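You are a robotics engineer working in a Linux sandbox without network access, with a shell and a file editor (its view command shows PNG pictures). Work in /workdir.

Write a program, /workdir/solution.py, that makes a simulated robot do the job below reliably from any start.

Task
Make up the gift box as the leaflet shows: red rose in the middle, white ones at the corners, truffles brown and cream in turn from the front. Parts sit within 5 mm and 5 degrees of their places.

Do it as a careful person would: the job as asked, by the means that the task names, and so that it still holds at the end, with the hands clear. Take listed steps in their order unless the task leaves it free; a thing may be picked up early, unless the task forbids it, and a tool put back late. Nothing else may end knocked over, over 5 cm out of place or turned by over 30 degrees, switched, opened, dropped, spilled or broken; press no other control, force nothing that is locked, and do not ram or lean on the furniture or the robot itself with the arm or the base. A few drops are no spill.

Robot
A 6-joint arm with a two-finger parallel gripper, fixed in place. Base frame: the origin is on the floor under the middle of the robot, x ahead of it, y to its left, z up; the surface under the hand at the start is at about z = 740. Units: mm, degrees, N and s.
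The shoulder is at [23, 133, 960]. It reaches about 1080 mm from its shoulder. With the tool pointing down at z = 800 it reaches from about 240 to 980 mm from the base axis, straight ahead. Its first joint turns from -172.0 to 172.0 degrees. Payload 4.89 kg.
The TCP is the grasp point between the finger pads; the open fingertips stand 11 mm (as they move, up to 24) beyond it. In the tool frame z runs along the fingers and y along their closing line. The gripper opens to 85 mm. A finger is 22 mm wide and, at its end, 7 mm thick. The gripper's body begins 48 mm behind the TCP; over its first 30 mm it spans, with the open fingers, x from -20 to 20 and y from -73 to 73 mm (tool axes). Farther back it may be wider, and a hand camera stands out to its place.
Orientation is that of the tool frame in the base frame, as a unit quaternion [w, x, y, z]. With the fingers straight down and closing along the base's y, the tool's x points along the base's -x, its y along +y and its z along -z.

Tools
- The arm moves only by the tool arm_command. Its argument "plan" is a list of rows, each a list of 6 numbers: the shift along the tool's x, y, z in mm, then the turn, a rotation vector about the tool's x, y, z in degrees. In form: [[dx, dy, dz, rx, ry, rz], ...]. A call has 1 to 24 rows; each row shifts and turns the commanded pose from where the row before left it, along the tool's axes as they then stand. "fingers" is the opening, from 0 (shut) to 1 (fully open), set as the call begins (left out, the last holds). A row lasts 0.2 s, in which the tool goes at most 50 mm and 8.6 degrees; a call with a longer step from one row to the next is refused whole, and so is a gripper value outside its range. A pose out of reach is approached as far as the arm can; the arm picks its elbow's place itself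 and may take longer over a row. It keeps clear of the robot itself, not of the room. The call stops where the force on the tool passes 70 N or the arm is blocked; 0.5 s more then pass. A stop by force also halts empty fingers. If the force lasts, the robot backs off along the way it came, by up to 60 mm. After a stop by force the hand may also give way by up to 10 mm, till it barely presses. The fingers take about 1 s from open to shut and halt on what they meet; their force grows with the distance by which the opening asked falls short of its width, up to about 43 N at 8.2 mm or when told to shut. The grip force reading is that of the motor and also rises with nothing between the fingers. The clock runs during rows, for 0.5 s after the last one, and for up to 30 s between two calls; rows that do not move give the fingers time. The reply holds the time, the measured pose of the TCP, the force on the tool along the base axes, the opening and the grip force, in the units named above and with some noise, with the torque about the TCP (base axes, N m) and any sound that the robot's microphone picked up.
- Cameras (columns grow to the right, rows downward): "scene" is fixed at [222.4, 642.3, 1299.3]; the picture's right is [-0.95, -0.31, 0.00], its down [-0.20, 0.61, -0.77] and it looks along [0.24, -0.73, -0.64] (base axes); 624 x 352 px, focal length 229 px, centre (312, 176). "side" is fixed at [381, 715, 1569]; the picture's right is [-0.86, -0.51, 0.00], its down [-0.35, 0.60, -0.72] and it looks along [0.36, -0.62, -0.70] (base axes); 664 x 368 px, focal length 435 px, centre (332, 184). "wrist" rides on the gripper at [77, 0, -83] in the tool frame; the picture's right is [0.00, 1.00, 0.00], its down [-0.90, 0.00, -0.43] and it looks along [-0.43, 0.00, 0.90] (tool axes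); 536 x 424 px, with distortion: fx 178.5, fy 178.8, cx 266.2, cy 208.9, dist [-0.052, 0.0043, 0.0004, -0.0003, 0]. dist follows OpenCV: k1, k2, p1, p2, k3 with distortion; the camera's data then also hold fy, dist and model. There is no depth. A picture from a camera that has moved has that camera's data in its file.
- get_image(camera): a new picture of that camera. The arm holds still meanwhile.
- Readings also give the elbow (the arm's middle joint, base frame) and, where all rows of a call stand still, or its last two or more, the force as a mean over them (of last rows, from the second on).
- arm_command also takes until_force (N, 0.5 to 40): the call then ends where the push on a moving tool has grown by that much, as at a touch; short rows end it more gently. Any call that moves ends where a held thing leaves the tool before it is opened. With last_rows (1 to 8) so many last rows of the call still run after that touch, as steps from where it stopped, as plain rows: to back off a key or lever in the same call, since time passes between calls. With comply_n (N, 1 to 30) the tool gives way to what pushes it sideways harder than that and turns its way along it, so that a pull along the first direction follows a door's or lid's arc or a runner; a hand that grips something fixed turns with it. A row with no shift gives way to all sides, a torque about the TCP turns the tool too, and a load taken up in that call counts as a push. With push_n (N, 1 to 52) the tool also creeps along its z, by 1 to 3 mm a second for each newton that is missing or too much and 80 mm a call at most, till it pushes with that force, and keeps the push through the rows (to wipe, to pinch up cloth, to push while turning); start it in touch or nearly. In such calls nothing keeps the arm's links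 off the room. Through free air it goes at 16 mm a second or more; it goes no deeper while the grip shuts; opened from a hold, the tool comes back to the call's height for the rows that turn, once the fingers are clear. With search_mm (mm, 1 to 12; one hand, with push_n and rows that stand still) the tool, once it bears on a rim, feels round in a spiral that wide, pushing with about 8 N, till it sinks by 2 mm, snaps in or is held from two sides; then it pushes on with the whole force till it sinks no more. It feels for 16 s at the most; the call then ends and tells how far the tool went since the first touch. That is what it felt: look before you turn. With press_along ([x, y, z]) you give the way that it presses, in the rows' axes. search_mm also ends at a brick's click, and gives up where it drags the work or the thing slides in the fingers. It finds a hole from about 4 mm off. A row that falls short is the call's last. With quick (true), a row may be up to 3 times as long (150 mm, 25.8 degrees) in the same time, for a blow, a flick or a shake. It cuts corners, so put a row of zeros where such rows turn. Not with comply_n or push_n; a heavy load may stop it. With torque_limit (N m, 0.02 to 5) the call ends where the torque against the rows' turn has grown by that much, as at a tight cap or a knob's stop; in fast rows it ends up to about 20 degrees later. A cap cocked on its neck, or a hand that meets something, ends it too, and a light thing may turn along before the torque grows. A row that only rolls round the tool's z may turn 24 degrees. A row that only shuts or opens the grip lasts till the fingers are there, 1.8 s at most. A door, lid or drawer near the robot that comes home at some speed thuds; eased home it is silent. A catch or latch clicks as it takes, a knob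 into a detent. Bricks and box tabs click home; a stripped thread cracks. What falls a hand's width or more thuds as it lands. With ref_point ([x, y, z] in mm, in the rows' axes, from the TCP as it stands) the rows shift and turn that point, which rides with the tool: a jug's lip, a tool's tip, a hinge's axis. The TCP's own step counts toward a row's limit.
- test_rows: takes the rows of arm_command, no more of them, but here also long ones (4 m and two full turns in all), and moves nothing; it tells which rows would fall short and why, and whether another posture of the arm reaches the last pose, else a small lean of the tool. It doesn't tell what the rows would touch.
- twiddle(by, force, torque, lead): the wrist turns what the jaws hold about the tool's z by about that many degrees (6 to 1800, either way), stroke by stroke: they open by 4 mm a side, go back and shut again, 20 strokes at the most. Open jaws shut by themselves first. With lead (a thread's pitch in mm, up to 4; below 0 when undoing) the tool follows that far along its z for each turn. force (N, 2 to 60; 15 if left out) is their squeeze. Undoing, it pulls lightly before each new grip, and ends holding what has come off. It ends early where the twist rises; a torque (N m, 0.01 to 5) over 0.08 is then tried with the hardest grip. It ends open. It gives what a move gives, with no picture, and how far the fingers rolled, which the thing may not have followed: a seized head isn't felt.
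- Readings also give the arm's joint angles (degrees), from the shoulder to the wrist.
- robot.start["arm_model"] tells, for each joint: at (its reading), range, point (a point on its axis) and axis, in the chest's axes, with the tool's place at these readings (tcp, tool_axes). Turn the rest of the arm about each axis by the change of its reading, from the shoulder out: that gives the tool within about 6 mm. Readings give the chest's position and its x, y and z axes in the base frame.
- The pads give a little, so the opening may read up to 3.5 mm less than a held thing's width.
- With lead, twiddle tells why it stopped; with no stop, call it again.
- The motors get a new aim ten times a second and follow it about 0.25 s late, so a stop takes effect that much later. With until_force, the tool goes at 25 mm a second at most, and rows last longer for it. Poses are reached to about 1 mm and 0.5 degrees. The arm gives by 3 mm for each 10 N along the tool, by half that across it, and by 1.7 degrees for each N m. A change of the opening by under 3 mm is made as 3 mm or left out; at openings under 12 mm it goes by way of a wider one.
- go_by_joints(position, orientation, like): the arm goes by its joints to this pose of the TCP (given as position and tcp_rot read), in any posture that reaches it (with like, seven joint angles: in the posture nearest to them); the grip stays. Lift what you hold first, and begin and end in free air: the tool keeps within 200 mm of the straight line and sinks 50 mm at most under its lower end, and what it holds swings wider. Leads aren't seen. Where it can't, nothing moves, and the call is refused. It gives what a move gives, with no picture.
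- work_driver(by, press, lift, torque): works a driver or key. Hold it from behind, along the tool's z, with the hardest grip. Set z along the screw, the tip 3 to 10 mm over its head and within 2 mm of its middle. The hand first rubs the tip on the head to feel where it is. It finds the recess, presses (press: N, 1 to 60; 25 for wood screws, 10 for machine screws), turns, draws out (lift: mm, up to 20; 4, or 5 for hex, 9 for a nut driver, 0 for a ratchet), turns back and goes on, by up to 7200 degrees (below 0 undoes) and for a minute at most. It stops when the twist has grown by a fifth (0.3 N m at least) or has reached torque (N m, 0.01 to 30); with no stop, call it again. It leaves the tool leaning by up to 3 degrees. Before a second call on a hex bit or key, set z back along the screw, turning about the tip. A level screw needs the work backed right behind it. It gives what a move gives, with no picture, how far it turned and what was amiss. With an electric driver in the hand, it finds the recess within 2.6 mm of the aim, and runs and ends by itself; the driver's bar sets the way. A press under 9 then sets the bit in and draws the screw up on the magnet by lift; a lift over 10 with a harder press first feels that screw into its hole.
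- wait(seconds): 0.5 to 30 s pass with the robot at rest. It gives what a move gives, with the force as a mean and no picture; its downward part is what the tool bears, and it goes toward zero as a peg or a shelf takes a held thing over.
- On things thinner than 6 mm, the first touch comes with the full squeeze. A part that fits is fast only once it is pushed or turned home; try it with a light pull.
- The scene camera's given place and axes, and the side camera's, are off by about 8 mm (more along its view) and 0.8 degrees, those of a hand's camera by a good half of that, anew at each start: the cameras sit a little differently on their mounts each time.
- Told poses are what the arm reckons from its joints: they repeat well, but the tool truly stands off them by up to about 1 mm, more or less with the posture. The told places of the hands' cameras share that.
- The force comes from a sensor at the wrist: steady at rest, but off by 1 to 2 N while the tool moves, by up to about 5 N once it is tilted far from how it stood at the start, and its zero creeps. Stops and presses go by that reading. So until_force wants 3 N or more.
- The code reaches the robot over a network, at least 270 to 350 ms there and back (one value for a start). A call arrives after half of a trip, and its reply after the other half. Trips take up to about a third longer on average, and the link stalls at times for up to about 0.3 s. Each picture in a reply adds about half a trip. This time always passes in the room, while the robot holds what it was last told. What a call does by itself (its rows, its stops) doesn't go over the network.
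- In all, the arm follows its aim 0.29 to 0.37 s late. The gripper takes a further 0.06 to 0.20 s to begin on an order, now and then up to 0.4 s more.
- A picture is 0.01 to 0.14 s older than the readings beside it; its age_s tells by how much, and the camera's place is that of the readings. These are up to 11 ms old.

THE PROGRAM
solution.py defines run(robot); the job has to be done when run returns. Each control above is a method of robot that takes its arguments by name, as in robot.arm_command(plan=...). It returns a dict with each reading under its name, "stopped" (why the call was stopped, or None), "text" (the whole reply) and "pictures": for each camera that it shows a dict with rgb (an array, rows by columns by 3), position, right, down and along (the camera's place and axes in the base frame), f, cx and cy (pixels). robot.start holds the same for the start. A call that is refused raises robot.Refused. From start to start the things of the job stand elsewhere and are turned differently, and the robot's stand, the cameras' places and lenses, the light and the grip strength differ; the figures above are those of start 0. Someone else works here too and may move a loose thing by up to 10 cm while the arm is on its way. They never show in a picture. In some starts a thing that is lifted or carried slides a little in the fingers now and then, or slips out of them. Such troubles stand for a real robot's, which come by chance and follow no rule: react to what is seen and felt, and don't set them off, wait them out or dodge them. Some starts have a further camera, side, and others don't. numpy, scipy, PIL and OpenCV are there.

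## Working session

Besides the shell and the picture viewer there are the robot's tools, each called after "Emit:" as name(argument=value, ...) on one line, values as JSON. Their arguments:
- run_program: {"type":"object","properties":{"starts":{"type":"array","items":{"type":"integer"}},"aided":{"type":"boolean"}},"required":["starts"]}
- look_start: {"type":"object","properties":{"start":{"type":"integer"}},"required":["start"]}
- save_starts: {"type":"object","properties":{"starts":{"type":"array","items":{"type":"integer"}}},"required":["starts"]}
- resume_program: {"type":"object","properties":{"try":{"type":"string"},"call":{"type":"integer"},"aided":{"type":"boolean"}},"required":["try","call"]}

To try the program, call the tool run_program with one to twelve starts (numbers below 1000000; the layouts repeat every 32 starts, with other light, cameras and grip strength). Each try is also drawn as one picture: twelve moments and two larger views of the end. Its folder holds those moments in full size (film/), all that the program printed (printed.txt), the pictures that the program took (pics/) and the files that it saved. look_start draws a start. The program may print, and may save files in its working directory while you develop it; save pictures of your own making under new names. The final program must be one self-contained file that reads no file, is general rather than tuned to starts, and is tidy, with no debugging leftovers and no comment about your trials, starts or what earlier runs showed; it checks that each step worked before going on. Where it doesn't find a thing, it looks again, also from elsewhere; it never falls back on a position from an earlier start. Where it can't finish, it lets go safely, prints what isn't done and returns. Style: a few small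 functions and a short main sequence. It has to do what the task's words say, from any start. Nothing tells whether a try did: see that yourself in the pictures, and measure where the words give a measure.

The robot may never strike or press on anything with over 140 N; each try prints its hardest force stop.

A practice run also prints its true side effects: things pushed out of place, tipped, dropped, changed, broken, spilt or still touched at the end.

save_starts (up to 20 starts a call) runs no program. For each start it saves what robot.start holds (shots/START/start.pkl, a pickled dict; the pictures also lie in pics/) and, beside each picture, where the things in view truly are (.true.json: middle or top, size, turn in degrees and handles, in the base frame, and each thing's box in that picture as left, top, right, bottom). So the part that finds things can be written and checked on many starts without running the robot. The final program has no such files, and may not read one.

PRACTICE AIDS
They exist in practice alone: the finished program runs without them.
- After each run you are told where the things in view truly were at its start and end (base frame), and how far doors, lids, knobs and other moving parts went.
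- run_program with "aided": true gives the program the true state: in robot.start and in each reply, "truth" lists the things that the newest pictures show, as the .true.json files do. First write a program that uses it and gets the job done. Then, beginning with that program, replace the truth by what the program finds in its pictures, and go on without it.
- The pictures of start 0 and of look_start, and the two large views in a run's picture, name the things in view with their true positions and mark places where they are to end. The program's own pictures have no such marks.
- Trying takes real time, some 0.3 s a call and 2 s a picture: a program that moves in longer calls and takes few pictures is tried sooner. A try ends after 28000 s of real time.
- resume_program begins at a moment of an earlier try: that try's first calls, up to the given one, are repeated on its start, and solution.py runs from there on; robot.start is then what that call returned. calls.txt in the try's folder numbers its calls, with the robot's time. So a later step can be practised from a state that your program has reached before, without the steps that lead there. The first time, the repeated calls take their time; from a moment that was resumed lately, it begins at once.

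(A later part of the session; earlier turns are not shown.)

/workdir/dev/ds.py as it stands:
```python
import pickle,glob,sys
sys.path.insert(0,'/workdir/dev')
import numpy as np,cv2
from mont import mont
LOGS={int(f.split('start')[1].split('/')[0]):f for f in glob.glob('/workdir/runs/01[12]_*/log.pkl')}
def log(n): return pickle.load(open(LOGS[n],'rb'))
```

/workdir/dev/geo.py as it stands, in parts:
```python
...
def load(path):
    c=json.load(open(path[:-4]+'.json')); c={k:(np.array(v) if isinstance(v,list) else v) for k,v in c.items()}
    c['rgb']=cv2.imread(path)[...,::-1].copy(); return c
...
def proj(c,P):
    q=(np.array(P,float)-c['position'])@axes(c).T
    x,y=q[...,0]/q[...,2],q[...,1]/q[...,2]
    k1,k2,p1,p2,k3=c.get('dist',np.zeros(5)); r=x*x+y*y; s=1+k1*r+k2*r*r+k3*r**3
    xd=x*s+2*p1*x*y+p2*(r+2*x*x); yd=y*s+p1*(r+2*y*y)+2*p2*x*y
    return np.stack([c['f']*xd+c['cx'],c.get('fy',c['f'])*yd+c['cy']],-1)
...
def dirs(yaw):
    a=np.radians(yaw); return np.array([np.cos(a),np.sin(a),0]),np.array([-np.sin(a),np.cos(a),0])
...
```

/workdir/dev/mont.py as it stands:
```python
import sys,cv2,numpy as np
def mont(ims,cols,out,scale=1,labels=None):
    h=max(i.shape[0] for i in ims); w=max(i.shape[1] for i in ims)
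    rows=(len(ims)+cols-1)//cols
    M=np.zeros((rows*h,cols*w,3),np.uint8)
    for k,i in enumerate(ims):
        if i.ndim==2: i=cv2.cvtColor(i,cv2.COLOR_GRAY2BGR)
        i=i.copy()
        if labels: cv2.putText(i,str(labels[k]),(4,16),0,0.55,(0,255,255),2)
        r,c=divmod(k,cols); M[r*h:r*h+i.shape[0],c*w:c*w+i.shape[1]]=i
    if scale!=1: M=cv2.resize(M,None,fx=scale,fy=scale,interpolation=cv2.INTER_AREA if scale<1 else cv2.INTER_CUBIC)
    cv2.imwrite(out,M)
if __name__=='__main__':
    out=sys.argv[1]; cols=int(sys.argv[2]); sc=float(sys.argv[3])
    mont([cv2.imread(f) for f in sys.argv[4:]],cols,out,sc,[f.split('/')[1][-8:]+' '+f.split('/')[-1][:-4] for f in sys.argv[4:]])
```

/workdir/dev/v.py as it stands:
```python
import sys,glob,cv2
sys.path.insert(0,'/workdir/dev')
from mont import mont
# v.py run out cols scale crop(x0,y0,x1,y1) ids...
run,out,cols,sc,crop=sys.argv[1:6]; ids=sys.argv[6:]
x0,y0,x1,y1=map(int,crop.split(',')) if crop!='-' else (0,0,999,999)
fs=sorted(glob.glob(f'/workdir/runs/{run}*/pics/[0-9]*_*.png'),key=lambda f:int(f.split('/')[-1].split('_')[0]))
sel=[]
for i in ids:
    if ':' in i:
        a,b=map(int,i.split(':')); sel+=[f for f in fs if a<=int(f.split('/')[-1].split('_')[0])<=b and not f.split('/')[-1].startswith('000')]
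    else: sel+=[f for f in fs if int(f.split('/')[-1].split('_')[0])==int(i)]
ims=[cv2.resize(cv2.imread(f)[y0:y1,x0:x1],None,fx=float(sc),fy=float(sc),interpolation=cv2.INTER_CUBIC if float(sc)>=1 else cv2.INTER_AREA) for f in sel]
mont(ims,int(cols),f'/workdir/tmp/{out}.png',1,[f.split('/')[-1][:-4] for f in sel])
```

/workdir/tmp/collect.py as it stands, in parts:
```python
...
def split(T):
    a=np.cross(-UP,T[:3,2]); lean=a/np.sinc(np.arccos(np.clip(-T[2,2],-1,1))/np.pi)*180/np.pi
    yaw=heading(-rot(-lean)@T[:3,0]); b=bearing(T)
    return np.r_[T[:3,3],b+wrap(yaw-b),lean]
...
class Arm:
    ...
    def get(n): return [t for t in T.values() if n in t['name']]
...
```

View /workdir/tmp/a.png

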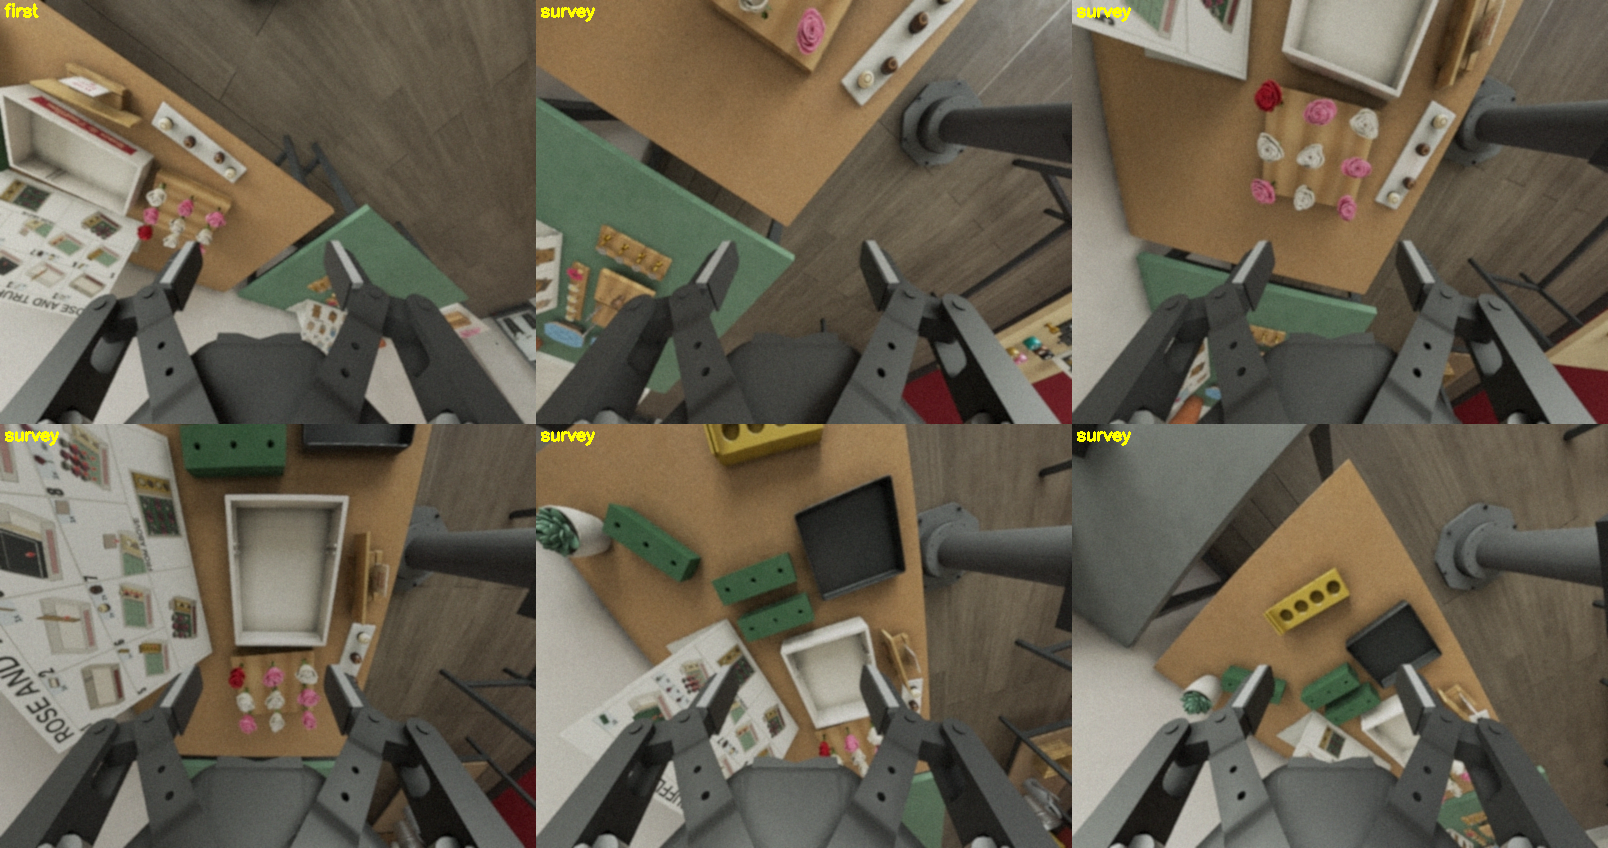

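```bash
cd /workdir; ls shots/0 shots/0/pics; python3 - <<'E'
import sys; sys.path.insert(0,'dev')
from ds import *
from geo import *
import json
for n in range(32):
    s=pickle.load(open(f'shots/{n}/start.pkl','rb'))
    tr={}
    for f in glob.glob(f'shots/{n}/pics/*.true.json'):
        J=json.load(open(f))
        J=J if isinstance(J,list) else J.get('things',J)
        for t in J: tr[(t['name'],tuple(t['centre']))]=t
    T=list(tr.values())
    b=[t for t in T if 'box' in t['name']][0]
    az=lambda p:np.degrees(np.arctan2(p[1],p[0]))
    A=[az(t['centre']) for t in T]; R=[np.hypot(*t['centre'][:2]) for t in T]
    print(n,'start',np.round(s['position']),'az %.0f'%az(s['position']),'box az %.0f r %.0f'%(az(b['centre']),np.hypot(*b['centre'][:2])),'range az %.0f..%.0f r %.0f..%.0f'%(min(A),max(A),min(R),max(R)),len(T),list(s['pictures']),np.round(s['pictures']['scene']['position']))
E
```

```text
shots/0:
pics
start.pkl

shots/0/pics:
000_scene.json
000_scene.png
000_scene.true.json
000_side.json
000_side.png
000_side.true.json
000_wrist.json
000_wrist.png
000_wrist.true.json
0 start [ 543.  272. 1083.] az 27 box az 3 r 758 range az -37..31 r 609..984 16 ['scene', 'wrist', 'side'] [ 222.  642. 1299.]
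1 start [392. 274. 991.] az 35 box az -5 r 734 range az -44..27 r 581..978 16 ['scene', 'wrist', 'side'] [ 223. -644. 1458.]
2 start [ 418. -255. 1053.] az -31 box az 4 r 771 range az -32..29 r 616..1083 16 ['scene', 'wrist', 'side'] [ 228.  644. 1301.]
3 start [ 588.  151. 1061.] az 14 box az -2 r 694 range az -44..28 r 551..1001 16 ['scene', 'wrist', 'side'] [ 228. -498. 1459.]
4 start [ 556.  -68. 1070.] az -7 box az 3 r 832 range az -28..28 r 663..1033 16 ['scene', 'wrist', 'side'] [  56. -499. 1458.]
5 start [ 391.  259. 1016.] az 34 box az -6 r 782 range az -41..21 r 611..987 16 ['scene', 'wrist', 'side'] [  51. -493. 1458.]
6 start [ 570. -132. 1043.] az -13 box az -4 r 710 range az -43..26 r 548..954 16 ['scene', 'wrist', 'side'] [  58.  498. 1459.]
7 start [ 514. -287. 1029.] az -29 box az 5 r 777 range az -34..30 r 603..998 16 ['scene', 'wrist', 'side'] [  56.  497. 1458.]
8 start [ 409. -470. 1016.] az -49 box az -40 r 800 range az -79..-14 r 635..1026 16 ['scene', 'wrist', 'side'] [ 401. -650. 1296.]
9 start [ 568.    7. 1053.] az 1 box az -7 r 754 range az -40..21 r 609..1049 16 ['scene', 'wrist', 'side'] [  57.  643. 1463.]
10 start [ 530.  142. 1051.] az 15 box az 3 r 792 range az -33..30 r 628..1034 16 ['scene', 'wrist', 'side'] [ 408. -499. 1459.]
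11 start [ 429. -260. 1097.] az -31 box az -5 r 764 range az -41..26 r 643..1033 16 ['scene', 'wrist', 'side'] [ 402.  493. 1458.]
12 start [ 550.  112. 1054.] az 12 box az -1 r 720 range az -37..29 r 550..909 16 ['scene', 'wrist', 'side'] [ 228.  647. 1300.]
13 start [ 355.  380. 1088.] az 47 box az -5 r 739 range az -40..27 r 598..1038 16 ['scene', 'wrist', 'side'] [ 224. -495. 1458.]
14 start [ 429. -385. 1024.] az -42 box az -4 r 786 range az -39..24 r 628..1032 16 ['scene', 'wrist', 'side'] [ 401.  642. 1300.]
15 start [ 460. -290.  992.] az -32 box az -1 r 851 range az -34..28 r 677..1067 16 ['scene', 'wrist', 'side'] [ 228.  499. 1460.]
16 start [ 561.    6. 1079.] az 1 box az -3 r 708 range az -41..27 r 543..1009 16 ['scene', 'wrist', 'side'] [ 405. -497. 1297.]
17 start [ 494. -174. 1000.] az -19 box az 5 r 749 range az -32..33 r 552..955 16 ['scene', 'wrist', 'side'] [ 229.  500. 1460.]
18 start [500. 252. 990.] az 27 box az -4 r 707 range az -42..25 r 554..1020 16 ['scene', 'wrist', 'side'] [  58. -498. 1460.]
19 start [ 510. -100. 1072.] az -11 box az 3 r 755 range az -36..30 r 600..950 16 ['scene', 'wrist', 'side'] [  56.  495. 1459.]
20 start [ 575.  239. 1056.] az 23 box az 0 r 819 range az -34..25 r 654..999 16 ['scene', 'wrist', 'side'] [ 222. -643. 1458.]
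21 start [ 300. -388.  994.] az -52 box az -25 r 707 range az -64..-1 r 564..986 16 ['scene', 'wrist', 'side'] [ 405. -499. 1457.]
22 start [ 402. -177.  996.] az -24 box az 5 r 799 range az -33..30 r 627..1021 16 ['scene', 'wrist', 'side'] [ 399. -645. 1457.]
23 start [ 460.  426. 1080.] az 43 box az 5 r 800 range az -29..32 r 645..969 16 ['scene', 'wrist', 'side'] [ 227. -497. 1459.]
24 start [ 293. -436. 1088.] az -56 box az -60 r 684 range az -105..-35 r 482..952 16 ['scene', 'wrist', 'side'] [  54. -650. 1456.]
25 start [ 606.  -62. 1055.] az -6 box az -0 r 818 range az -34..24 r 642..1009 16 ['scene', 'wrist', 'side'] [  57. -499. 1458.]
26 start [ 568. -226. 1019.] az -22 box az -6 r 804 range az -41..22 r 614..1036 16 ['scene', 'wrist', 'side'] [  54.  492. 1461.]
27 start [ 284. -505. 1057.] az -61 box az -32 r 717 range az -79..-5 r 587..944 16 ['scene', 'wrist', 'side'] [ 404. -498. 1457.]
28 start [ 375. -247. 1070.] az -33 box az -2 r 839 range az -37..23 r 660..1054 16 ['scene', 'wrist', 'side'] [ 405.  642. 1301.]
29 start [ 462. -118. 1040.] az -14 box az -1 r 826 range az -36..24 r 652..1105 16 ['scene', 'wrist', 'side'] [ 402. -495. 1297.]
30 start [ 572. -224. 1096.] az -21 box az -23 r 746 range az -69..2 r 555..985 16 ['scene', 'wrist', 'side'] [ 406.  492. 1302.]
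31 start [ 432. -219. 1055.] az -27 box az 9 r 764 range az -29..34 r 603..985 16 ['scene', 'wrist', 'side'] [  53.  493. 1459.]
```

```bash
cd /workdir; python3 dev/mont.py tmp/b.png 3 0.85 shots/{0,2,8,15,21,24,27,29,30}/pics/000_scene.png
```

```text
(no output)
```

View /workdir/tmp/b.png

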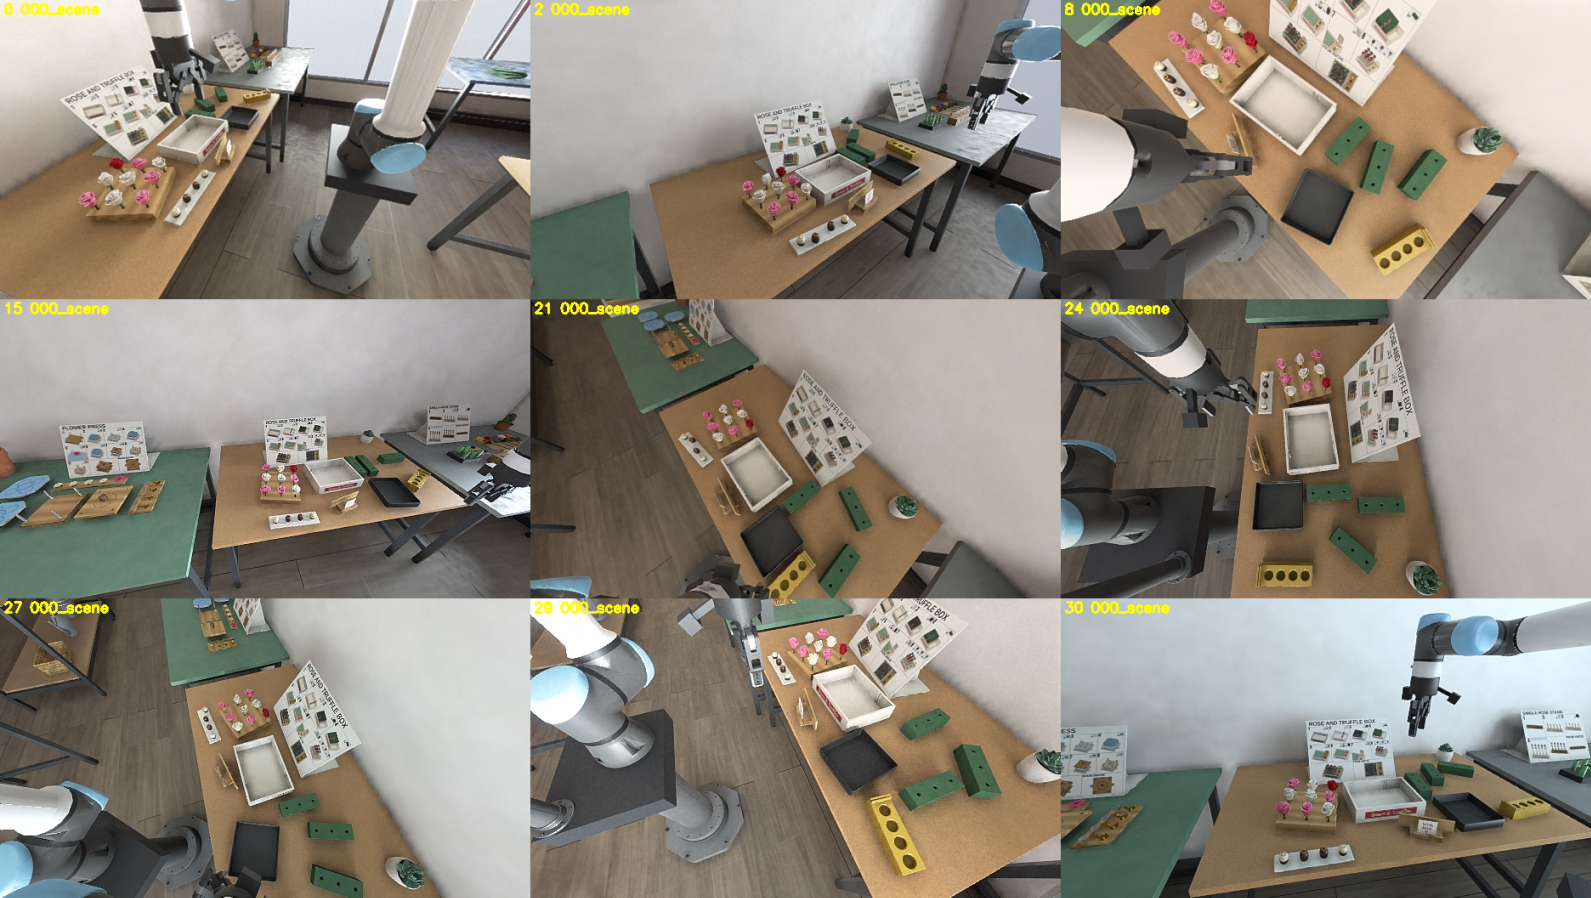

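```bash
cd /workdir; python3 - <<'E'
import sys; sys.path.insert(0,'dev')
from ds import *
ims=[];lab=[]
for n in sorted(LOGS):
    L=log(n)
    for tag in ('divider','rose'):
        for l in [l for l in L if l[0]==tag][:1]:
            ims.append(l[3]['rgb'][:270,68:468,::-1]); lab.append(f'{n} {tag}')
mont(ims,4,'tmp/a.png',1,lab)
E
```

```text
(no output)
```

View /workdir/tmp/a.png

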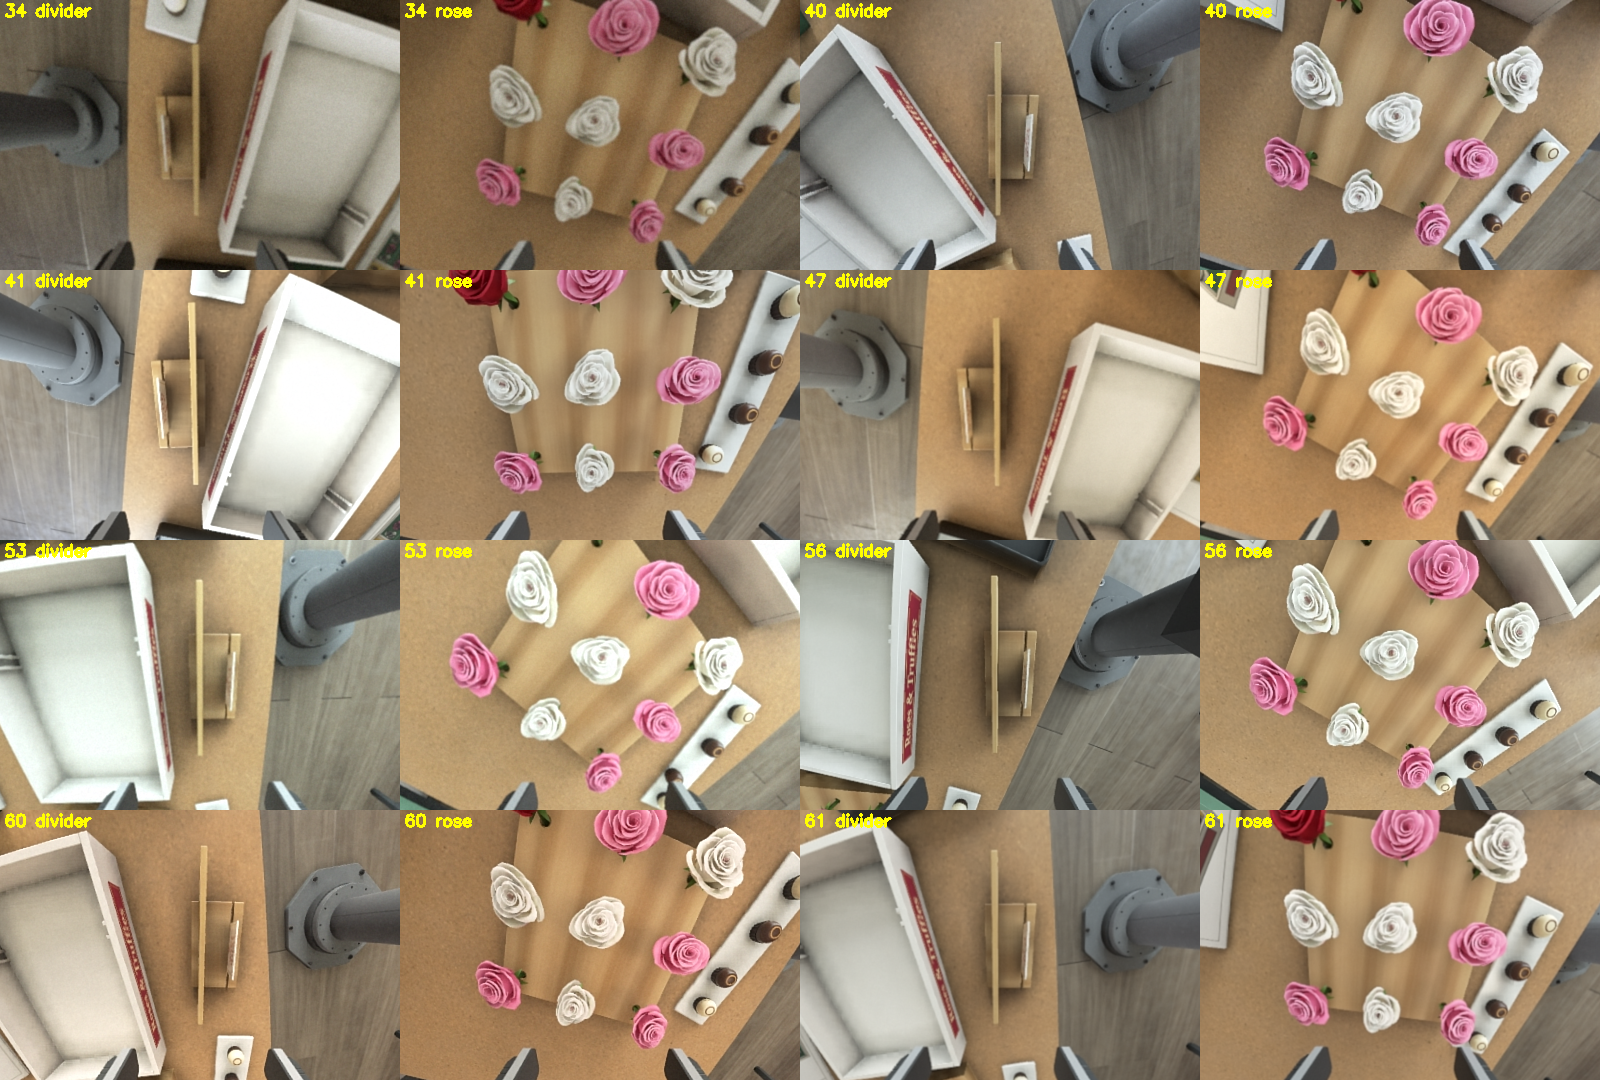

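```bash
cd /workdir; cat > tmp/col.py <<'E'
import sys; sys.path.insert(0,'dev')
from ds import *
from geo import *
def feat(rgb):
    l=np.log(np.array(rgb,float)+4); return np.array([l.mean(),l[0]-l[1],l[1]-l[2]])
for n in sorted(LOGS):
    L=log(n); out={}
    for tag,T,g,p,tr in L:
        if tag not in('survey','liner','foam','insert','rose','divider','cal'): continue
        im=p['rgb']
        out.setdefault('grip',[]).append(feat(np.median(im[370:420,230:300].reshape(-1,3),0)))
        for t in tr:
            c=np.array([*t['centre'][:2],t['foot_top_z'][1]]); ex,ey=dirs(t['yaw'])
            nm=t['name'].split()[-1]
            P={'box':[c+ex*s*130+ey*k for s in(-1,1) for k in range(-80,80,10)],'bar':[c+ex*s*28+ey*k for s in(-1,1) for k in range(-10,11,5)],'liner':[c-Z*33+ex*s*28+ey*k for s in(-1,1) for k in range(-30,31,5)],'insert':[c-Z*12+ex*s*20+ey*k for s in(-1,1) for k in (-46,-8,31)]}.get(nm)
            if nm=='box':
                P=[c-Z*52+ex*s*40+ey*k for s in(-1,1) for k in range(-30,31,10)]
            if nm=='divider': P=[c-Z*56-ex*90+ey*k for k in range(-30,31,5)]; nm='table'
            if P is None: continue
            if np.hypot(*(c-p['position'])[:2])>130: continue
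            uv=proj(p,np.array(P)).round().astype(int)
            if (uv<0).any() or (uv[:,1]>230).any() or (uv[:,0]>535).any(): continue
            out.setdefault(nm,[]).append(feat(np.median(im[uv[:,1],uv[:,0]],0)))
    print(n,' | '.join(f"{k} {np.median(v,0).round(2)}±{np.std(v,0).round(2)}" for k,v in sorted(out.items())))
E
python3 tmp/col.py; python3 dev/v.py 006 a 4 0.75 - 1:16; ls runs/006_start0/pics | wc -l; ls runs/007_start0/pics | wc -l; ls runs/008_start0/pics | wc -l
```

```text
34 bar [ 4.26 -0.37  0.36]±[0.04 0.02 0.01] | box [5.1  0.02 0.1 ]±[0.04 0.   0.  ] | grip [3.8  0.   0.06]±[0.48 0.05 0.04] | insert [4.8  0.15 0.83]±[0.02 0.   0.02] | liner [ 3.88 -0.02  0.05]±[0.02 0.02 0.01] | table [4.8  0.21 0.4 ]±[0. 0. 0.]
40 bar [ 4.37 -0.43  0.25]±[0.03 0.01 0.01] | box [ 5.24 -0.02  0.02]±[0.04 0.   0.  ] | grip [ 4.51 -0.09 -0.06]±[0.48 0.05 0.03] | insert [4.94 0.1  0.74]±[0.06 0.   0.  ] | liner [ 4.05 -0.06 -0.05]±[0.   0.01 0.01] | table [4.94 0.17 0.26]±[0. 0. 0.]
41 bar [ 4.52 -0.41  0.28]±[0. 0. 0.] | box [ 5.42 -0.01  0.04]±[0.05 0.   0.  ] | grip [ 4.69 -0.06 -0.03]±[0.46 0.04 0.03] | insert [5.07 0.11 0.77]±[0. 0. 0.] | liner [ 4.32 -0.06 -0.01]±[0.04 0.01 0.  ] | table [5.22 0.16 0.28]±[0. 0. 0.]
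47 bar [ 4.48 -0.35  0.37]±[0.02 0.   0.  ] | box [5.36 0.05 0.12]±[0.04 0.   0.  ] | grip [4.07 0.04 0.08]±[0.46 0.05 0.04] | insert [5.05 0.16 0.83]±[0. 0. 0.] | liner [4.19 0.01 0.09]±[0.04 0.01 0.  ] | table [4.99 0.23 0.38]±[0. 0. 0.]
53 bar [ 4.64 -0.44  0.28]±[0.02 0.01 0.  ] | box [ 5.48 -0.04  0.05]±[0.03 0.01 0.01] | grip [ 4.31 -0.07  0.  ]±[0.34 0.04 0.03] | insert [5.04 0.07 0.73]±[0. 0. 0.] | liner [ 4.25 -0.11  0.01]±[0. 0. 0.] | table [5.18 0.14 0.3 ]±[0. 0. 0.]
56 bar [ 4.51 -0.43  0.27]±[0.06 0.01 0.01] | box [ 5.37 -0.02  0.04]±[0.04 0.   0.  ] | grip [ 4.16 -0.05  0.01]±[0.31 0.04 0.04] | liner [ 4.19 -0.09 -0.01]±[0. 0. 0.] | table [ 4.27 -0.06  0.06]±[0. 0. 0.]
60 bar [ 4.38 -0.34  0.33]±[0.02 0.   0.01] | box [5.36 0.05 0.1 ]±[0.03 0.   0.  ] | grip [4.51 0.   0.05]±[0.45 0.05 0.03] | insert [5.03 0.18 0.82]±[0. 0. 0.] | liner [4.19 0.02 0.05]±[0.04 0.01 0.01] | table [4.96 0.21 0.32]±[0. 0. 0.]
61 bar [ 4.35 -0.42  0.3 ]±[0. 0. 0.] | box [5.33 0.01 0.05]±[0.03 0.   0.  ] | grip [ 4.37 -0.04 -0.02]±[0.41 0.05 0.03] | insert [5.08 0.11 0.73]±[0.01 0.   0.  ] | liner [ 4.24 -0.06  0.01]±[0.03 0.01 0.01] | table [4.65 0.05 0.11]±[0. 0. 0.]
48
44
86
```

View /workdir/tmp/a.png

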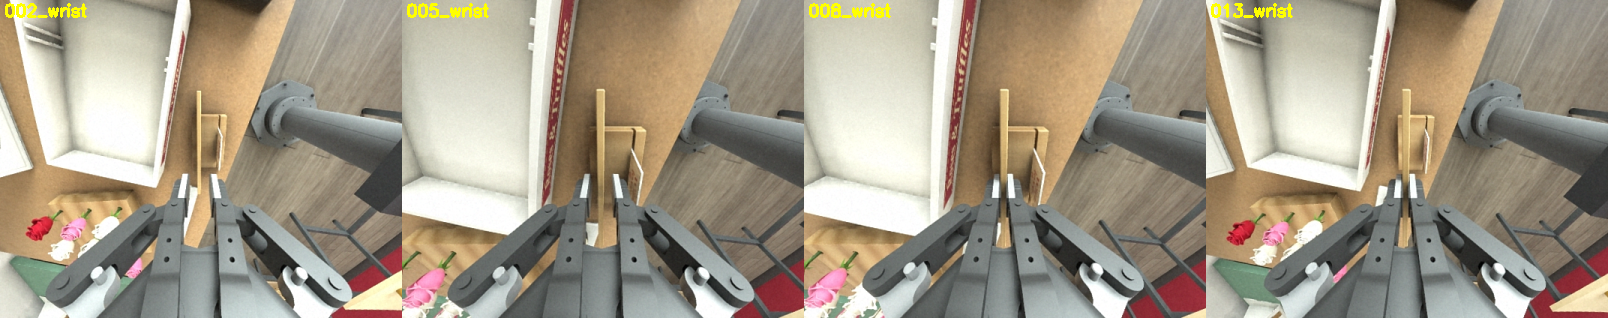

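```bash
cd /workdir; python3 - <<'E'
import sys; sys.path.insert(0,'dev')
from ds import *
fs=sorted(glob.glob('runs/006_start0/pics/*wrist.png'))[5:]+sorted(glob.glob('runs/007_start0/pics/*wrist.png'))[1:]
print(len(fs))
mont([cv2.imread(f)[:330,68:468] for f in fs],5,'tmp/a.png',.8,[f[5:8]+f[-14:-10] for f in fs])
fs=sorted(glob.glob('runs/008_start0/pics/*wrist.png'))[1:]
print(len(fs))
mont([cv2.imread(f)[:330,68:468] for f in fs],6,'tmp/b.png',.7,[f[5:8]+f[-14:-10] for f in fs])
E
```

```text
38
41
```

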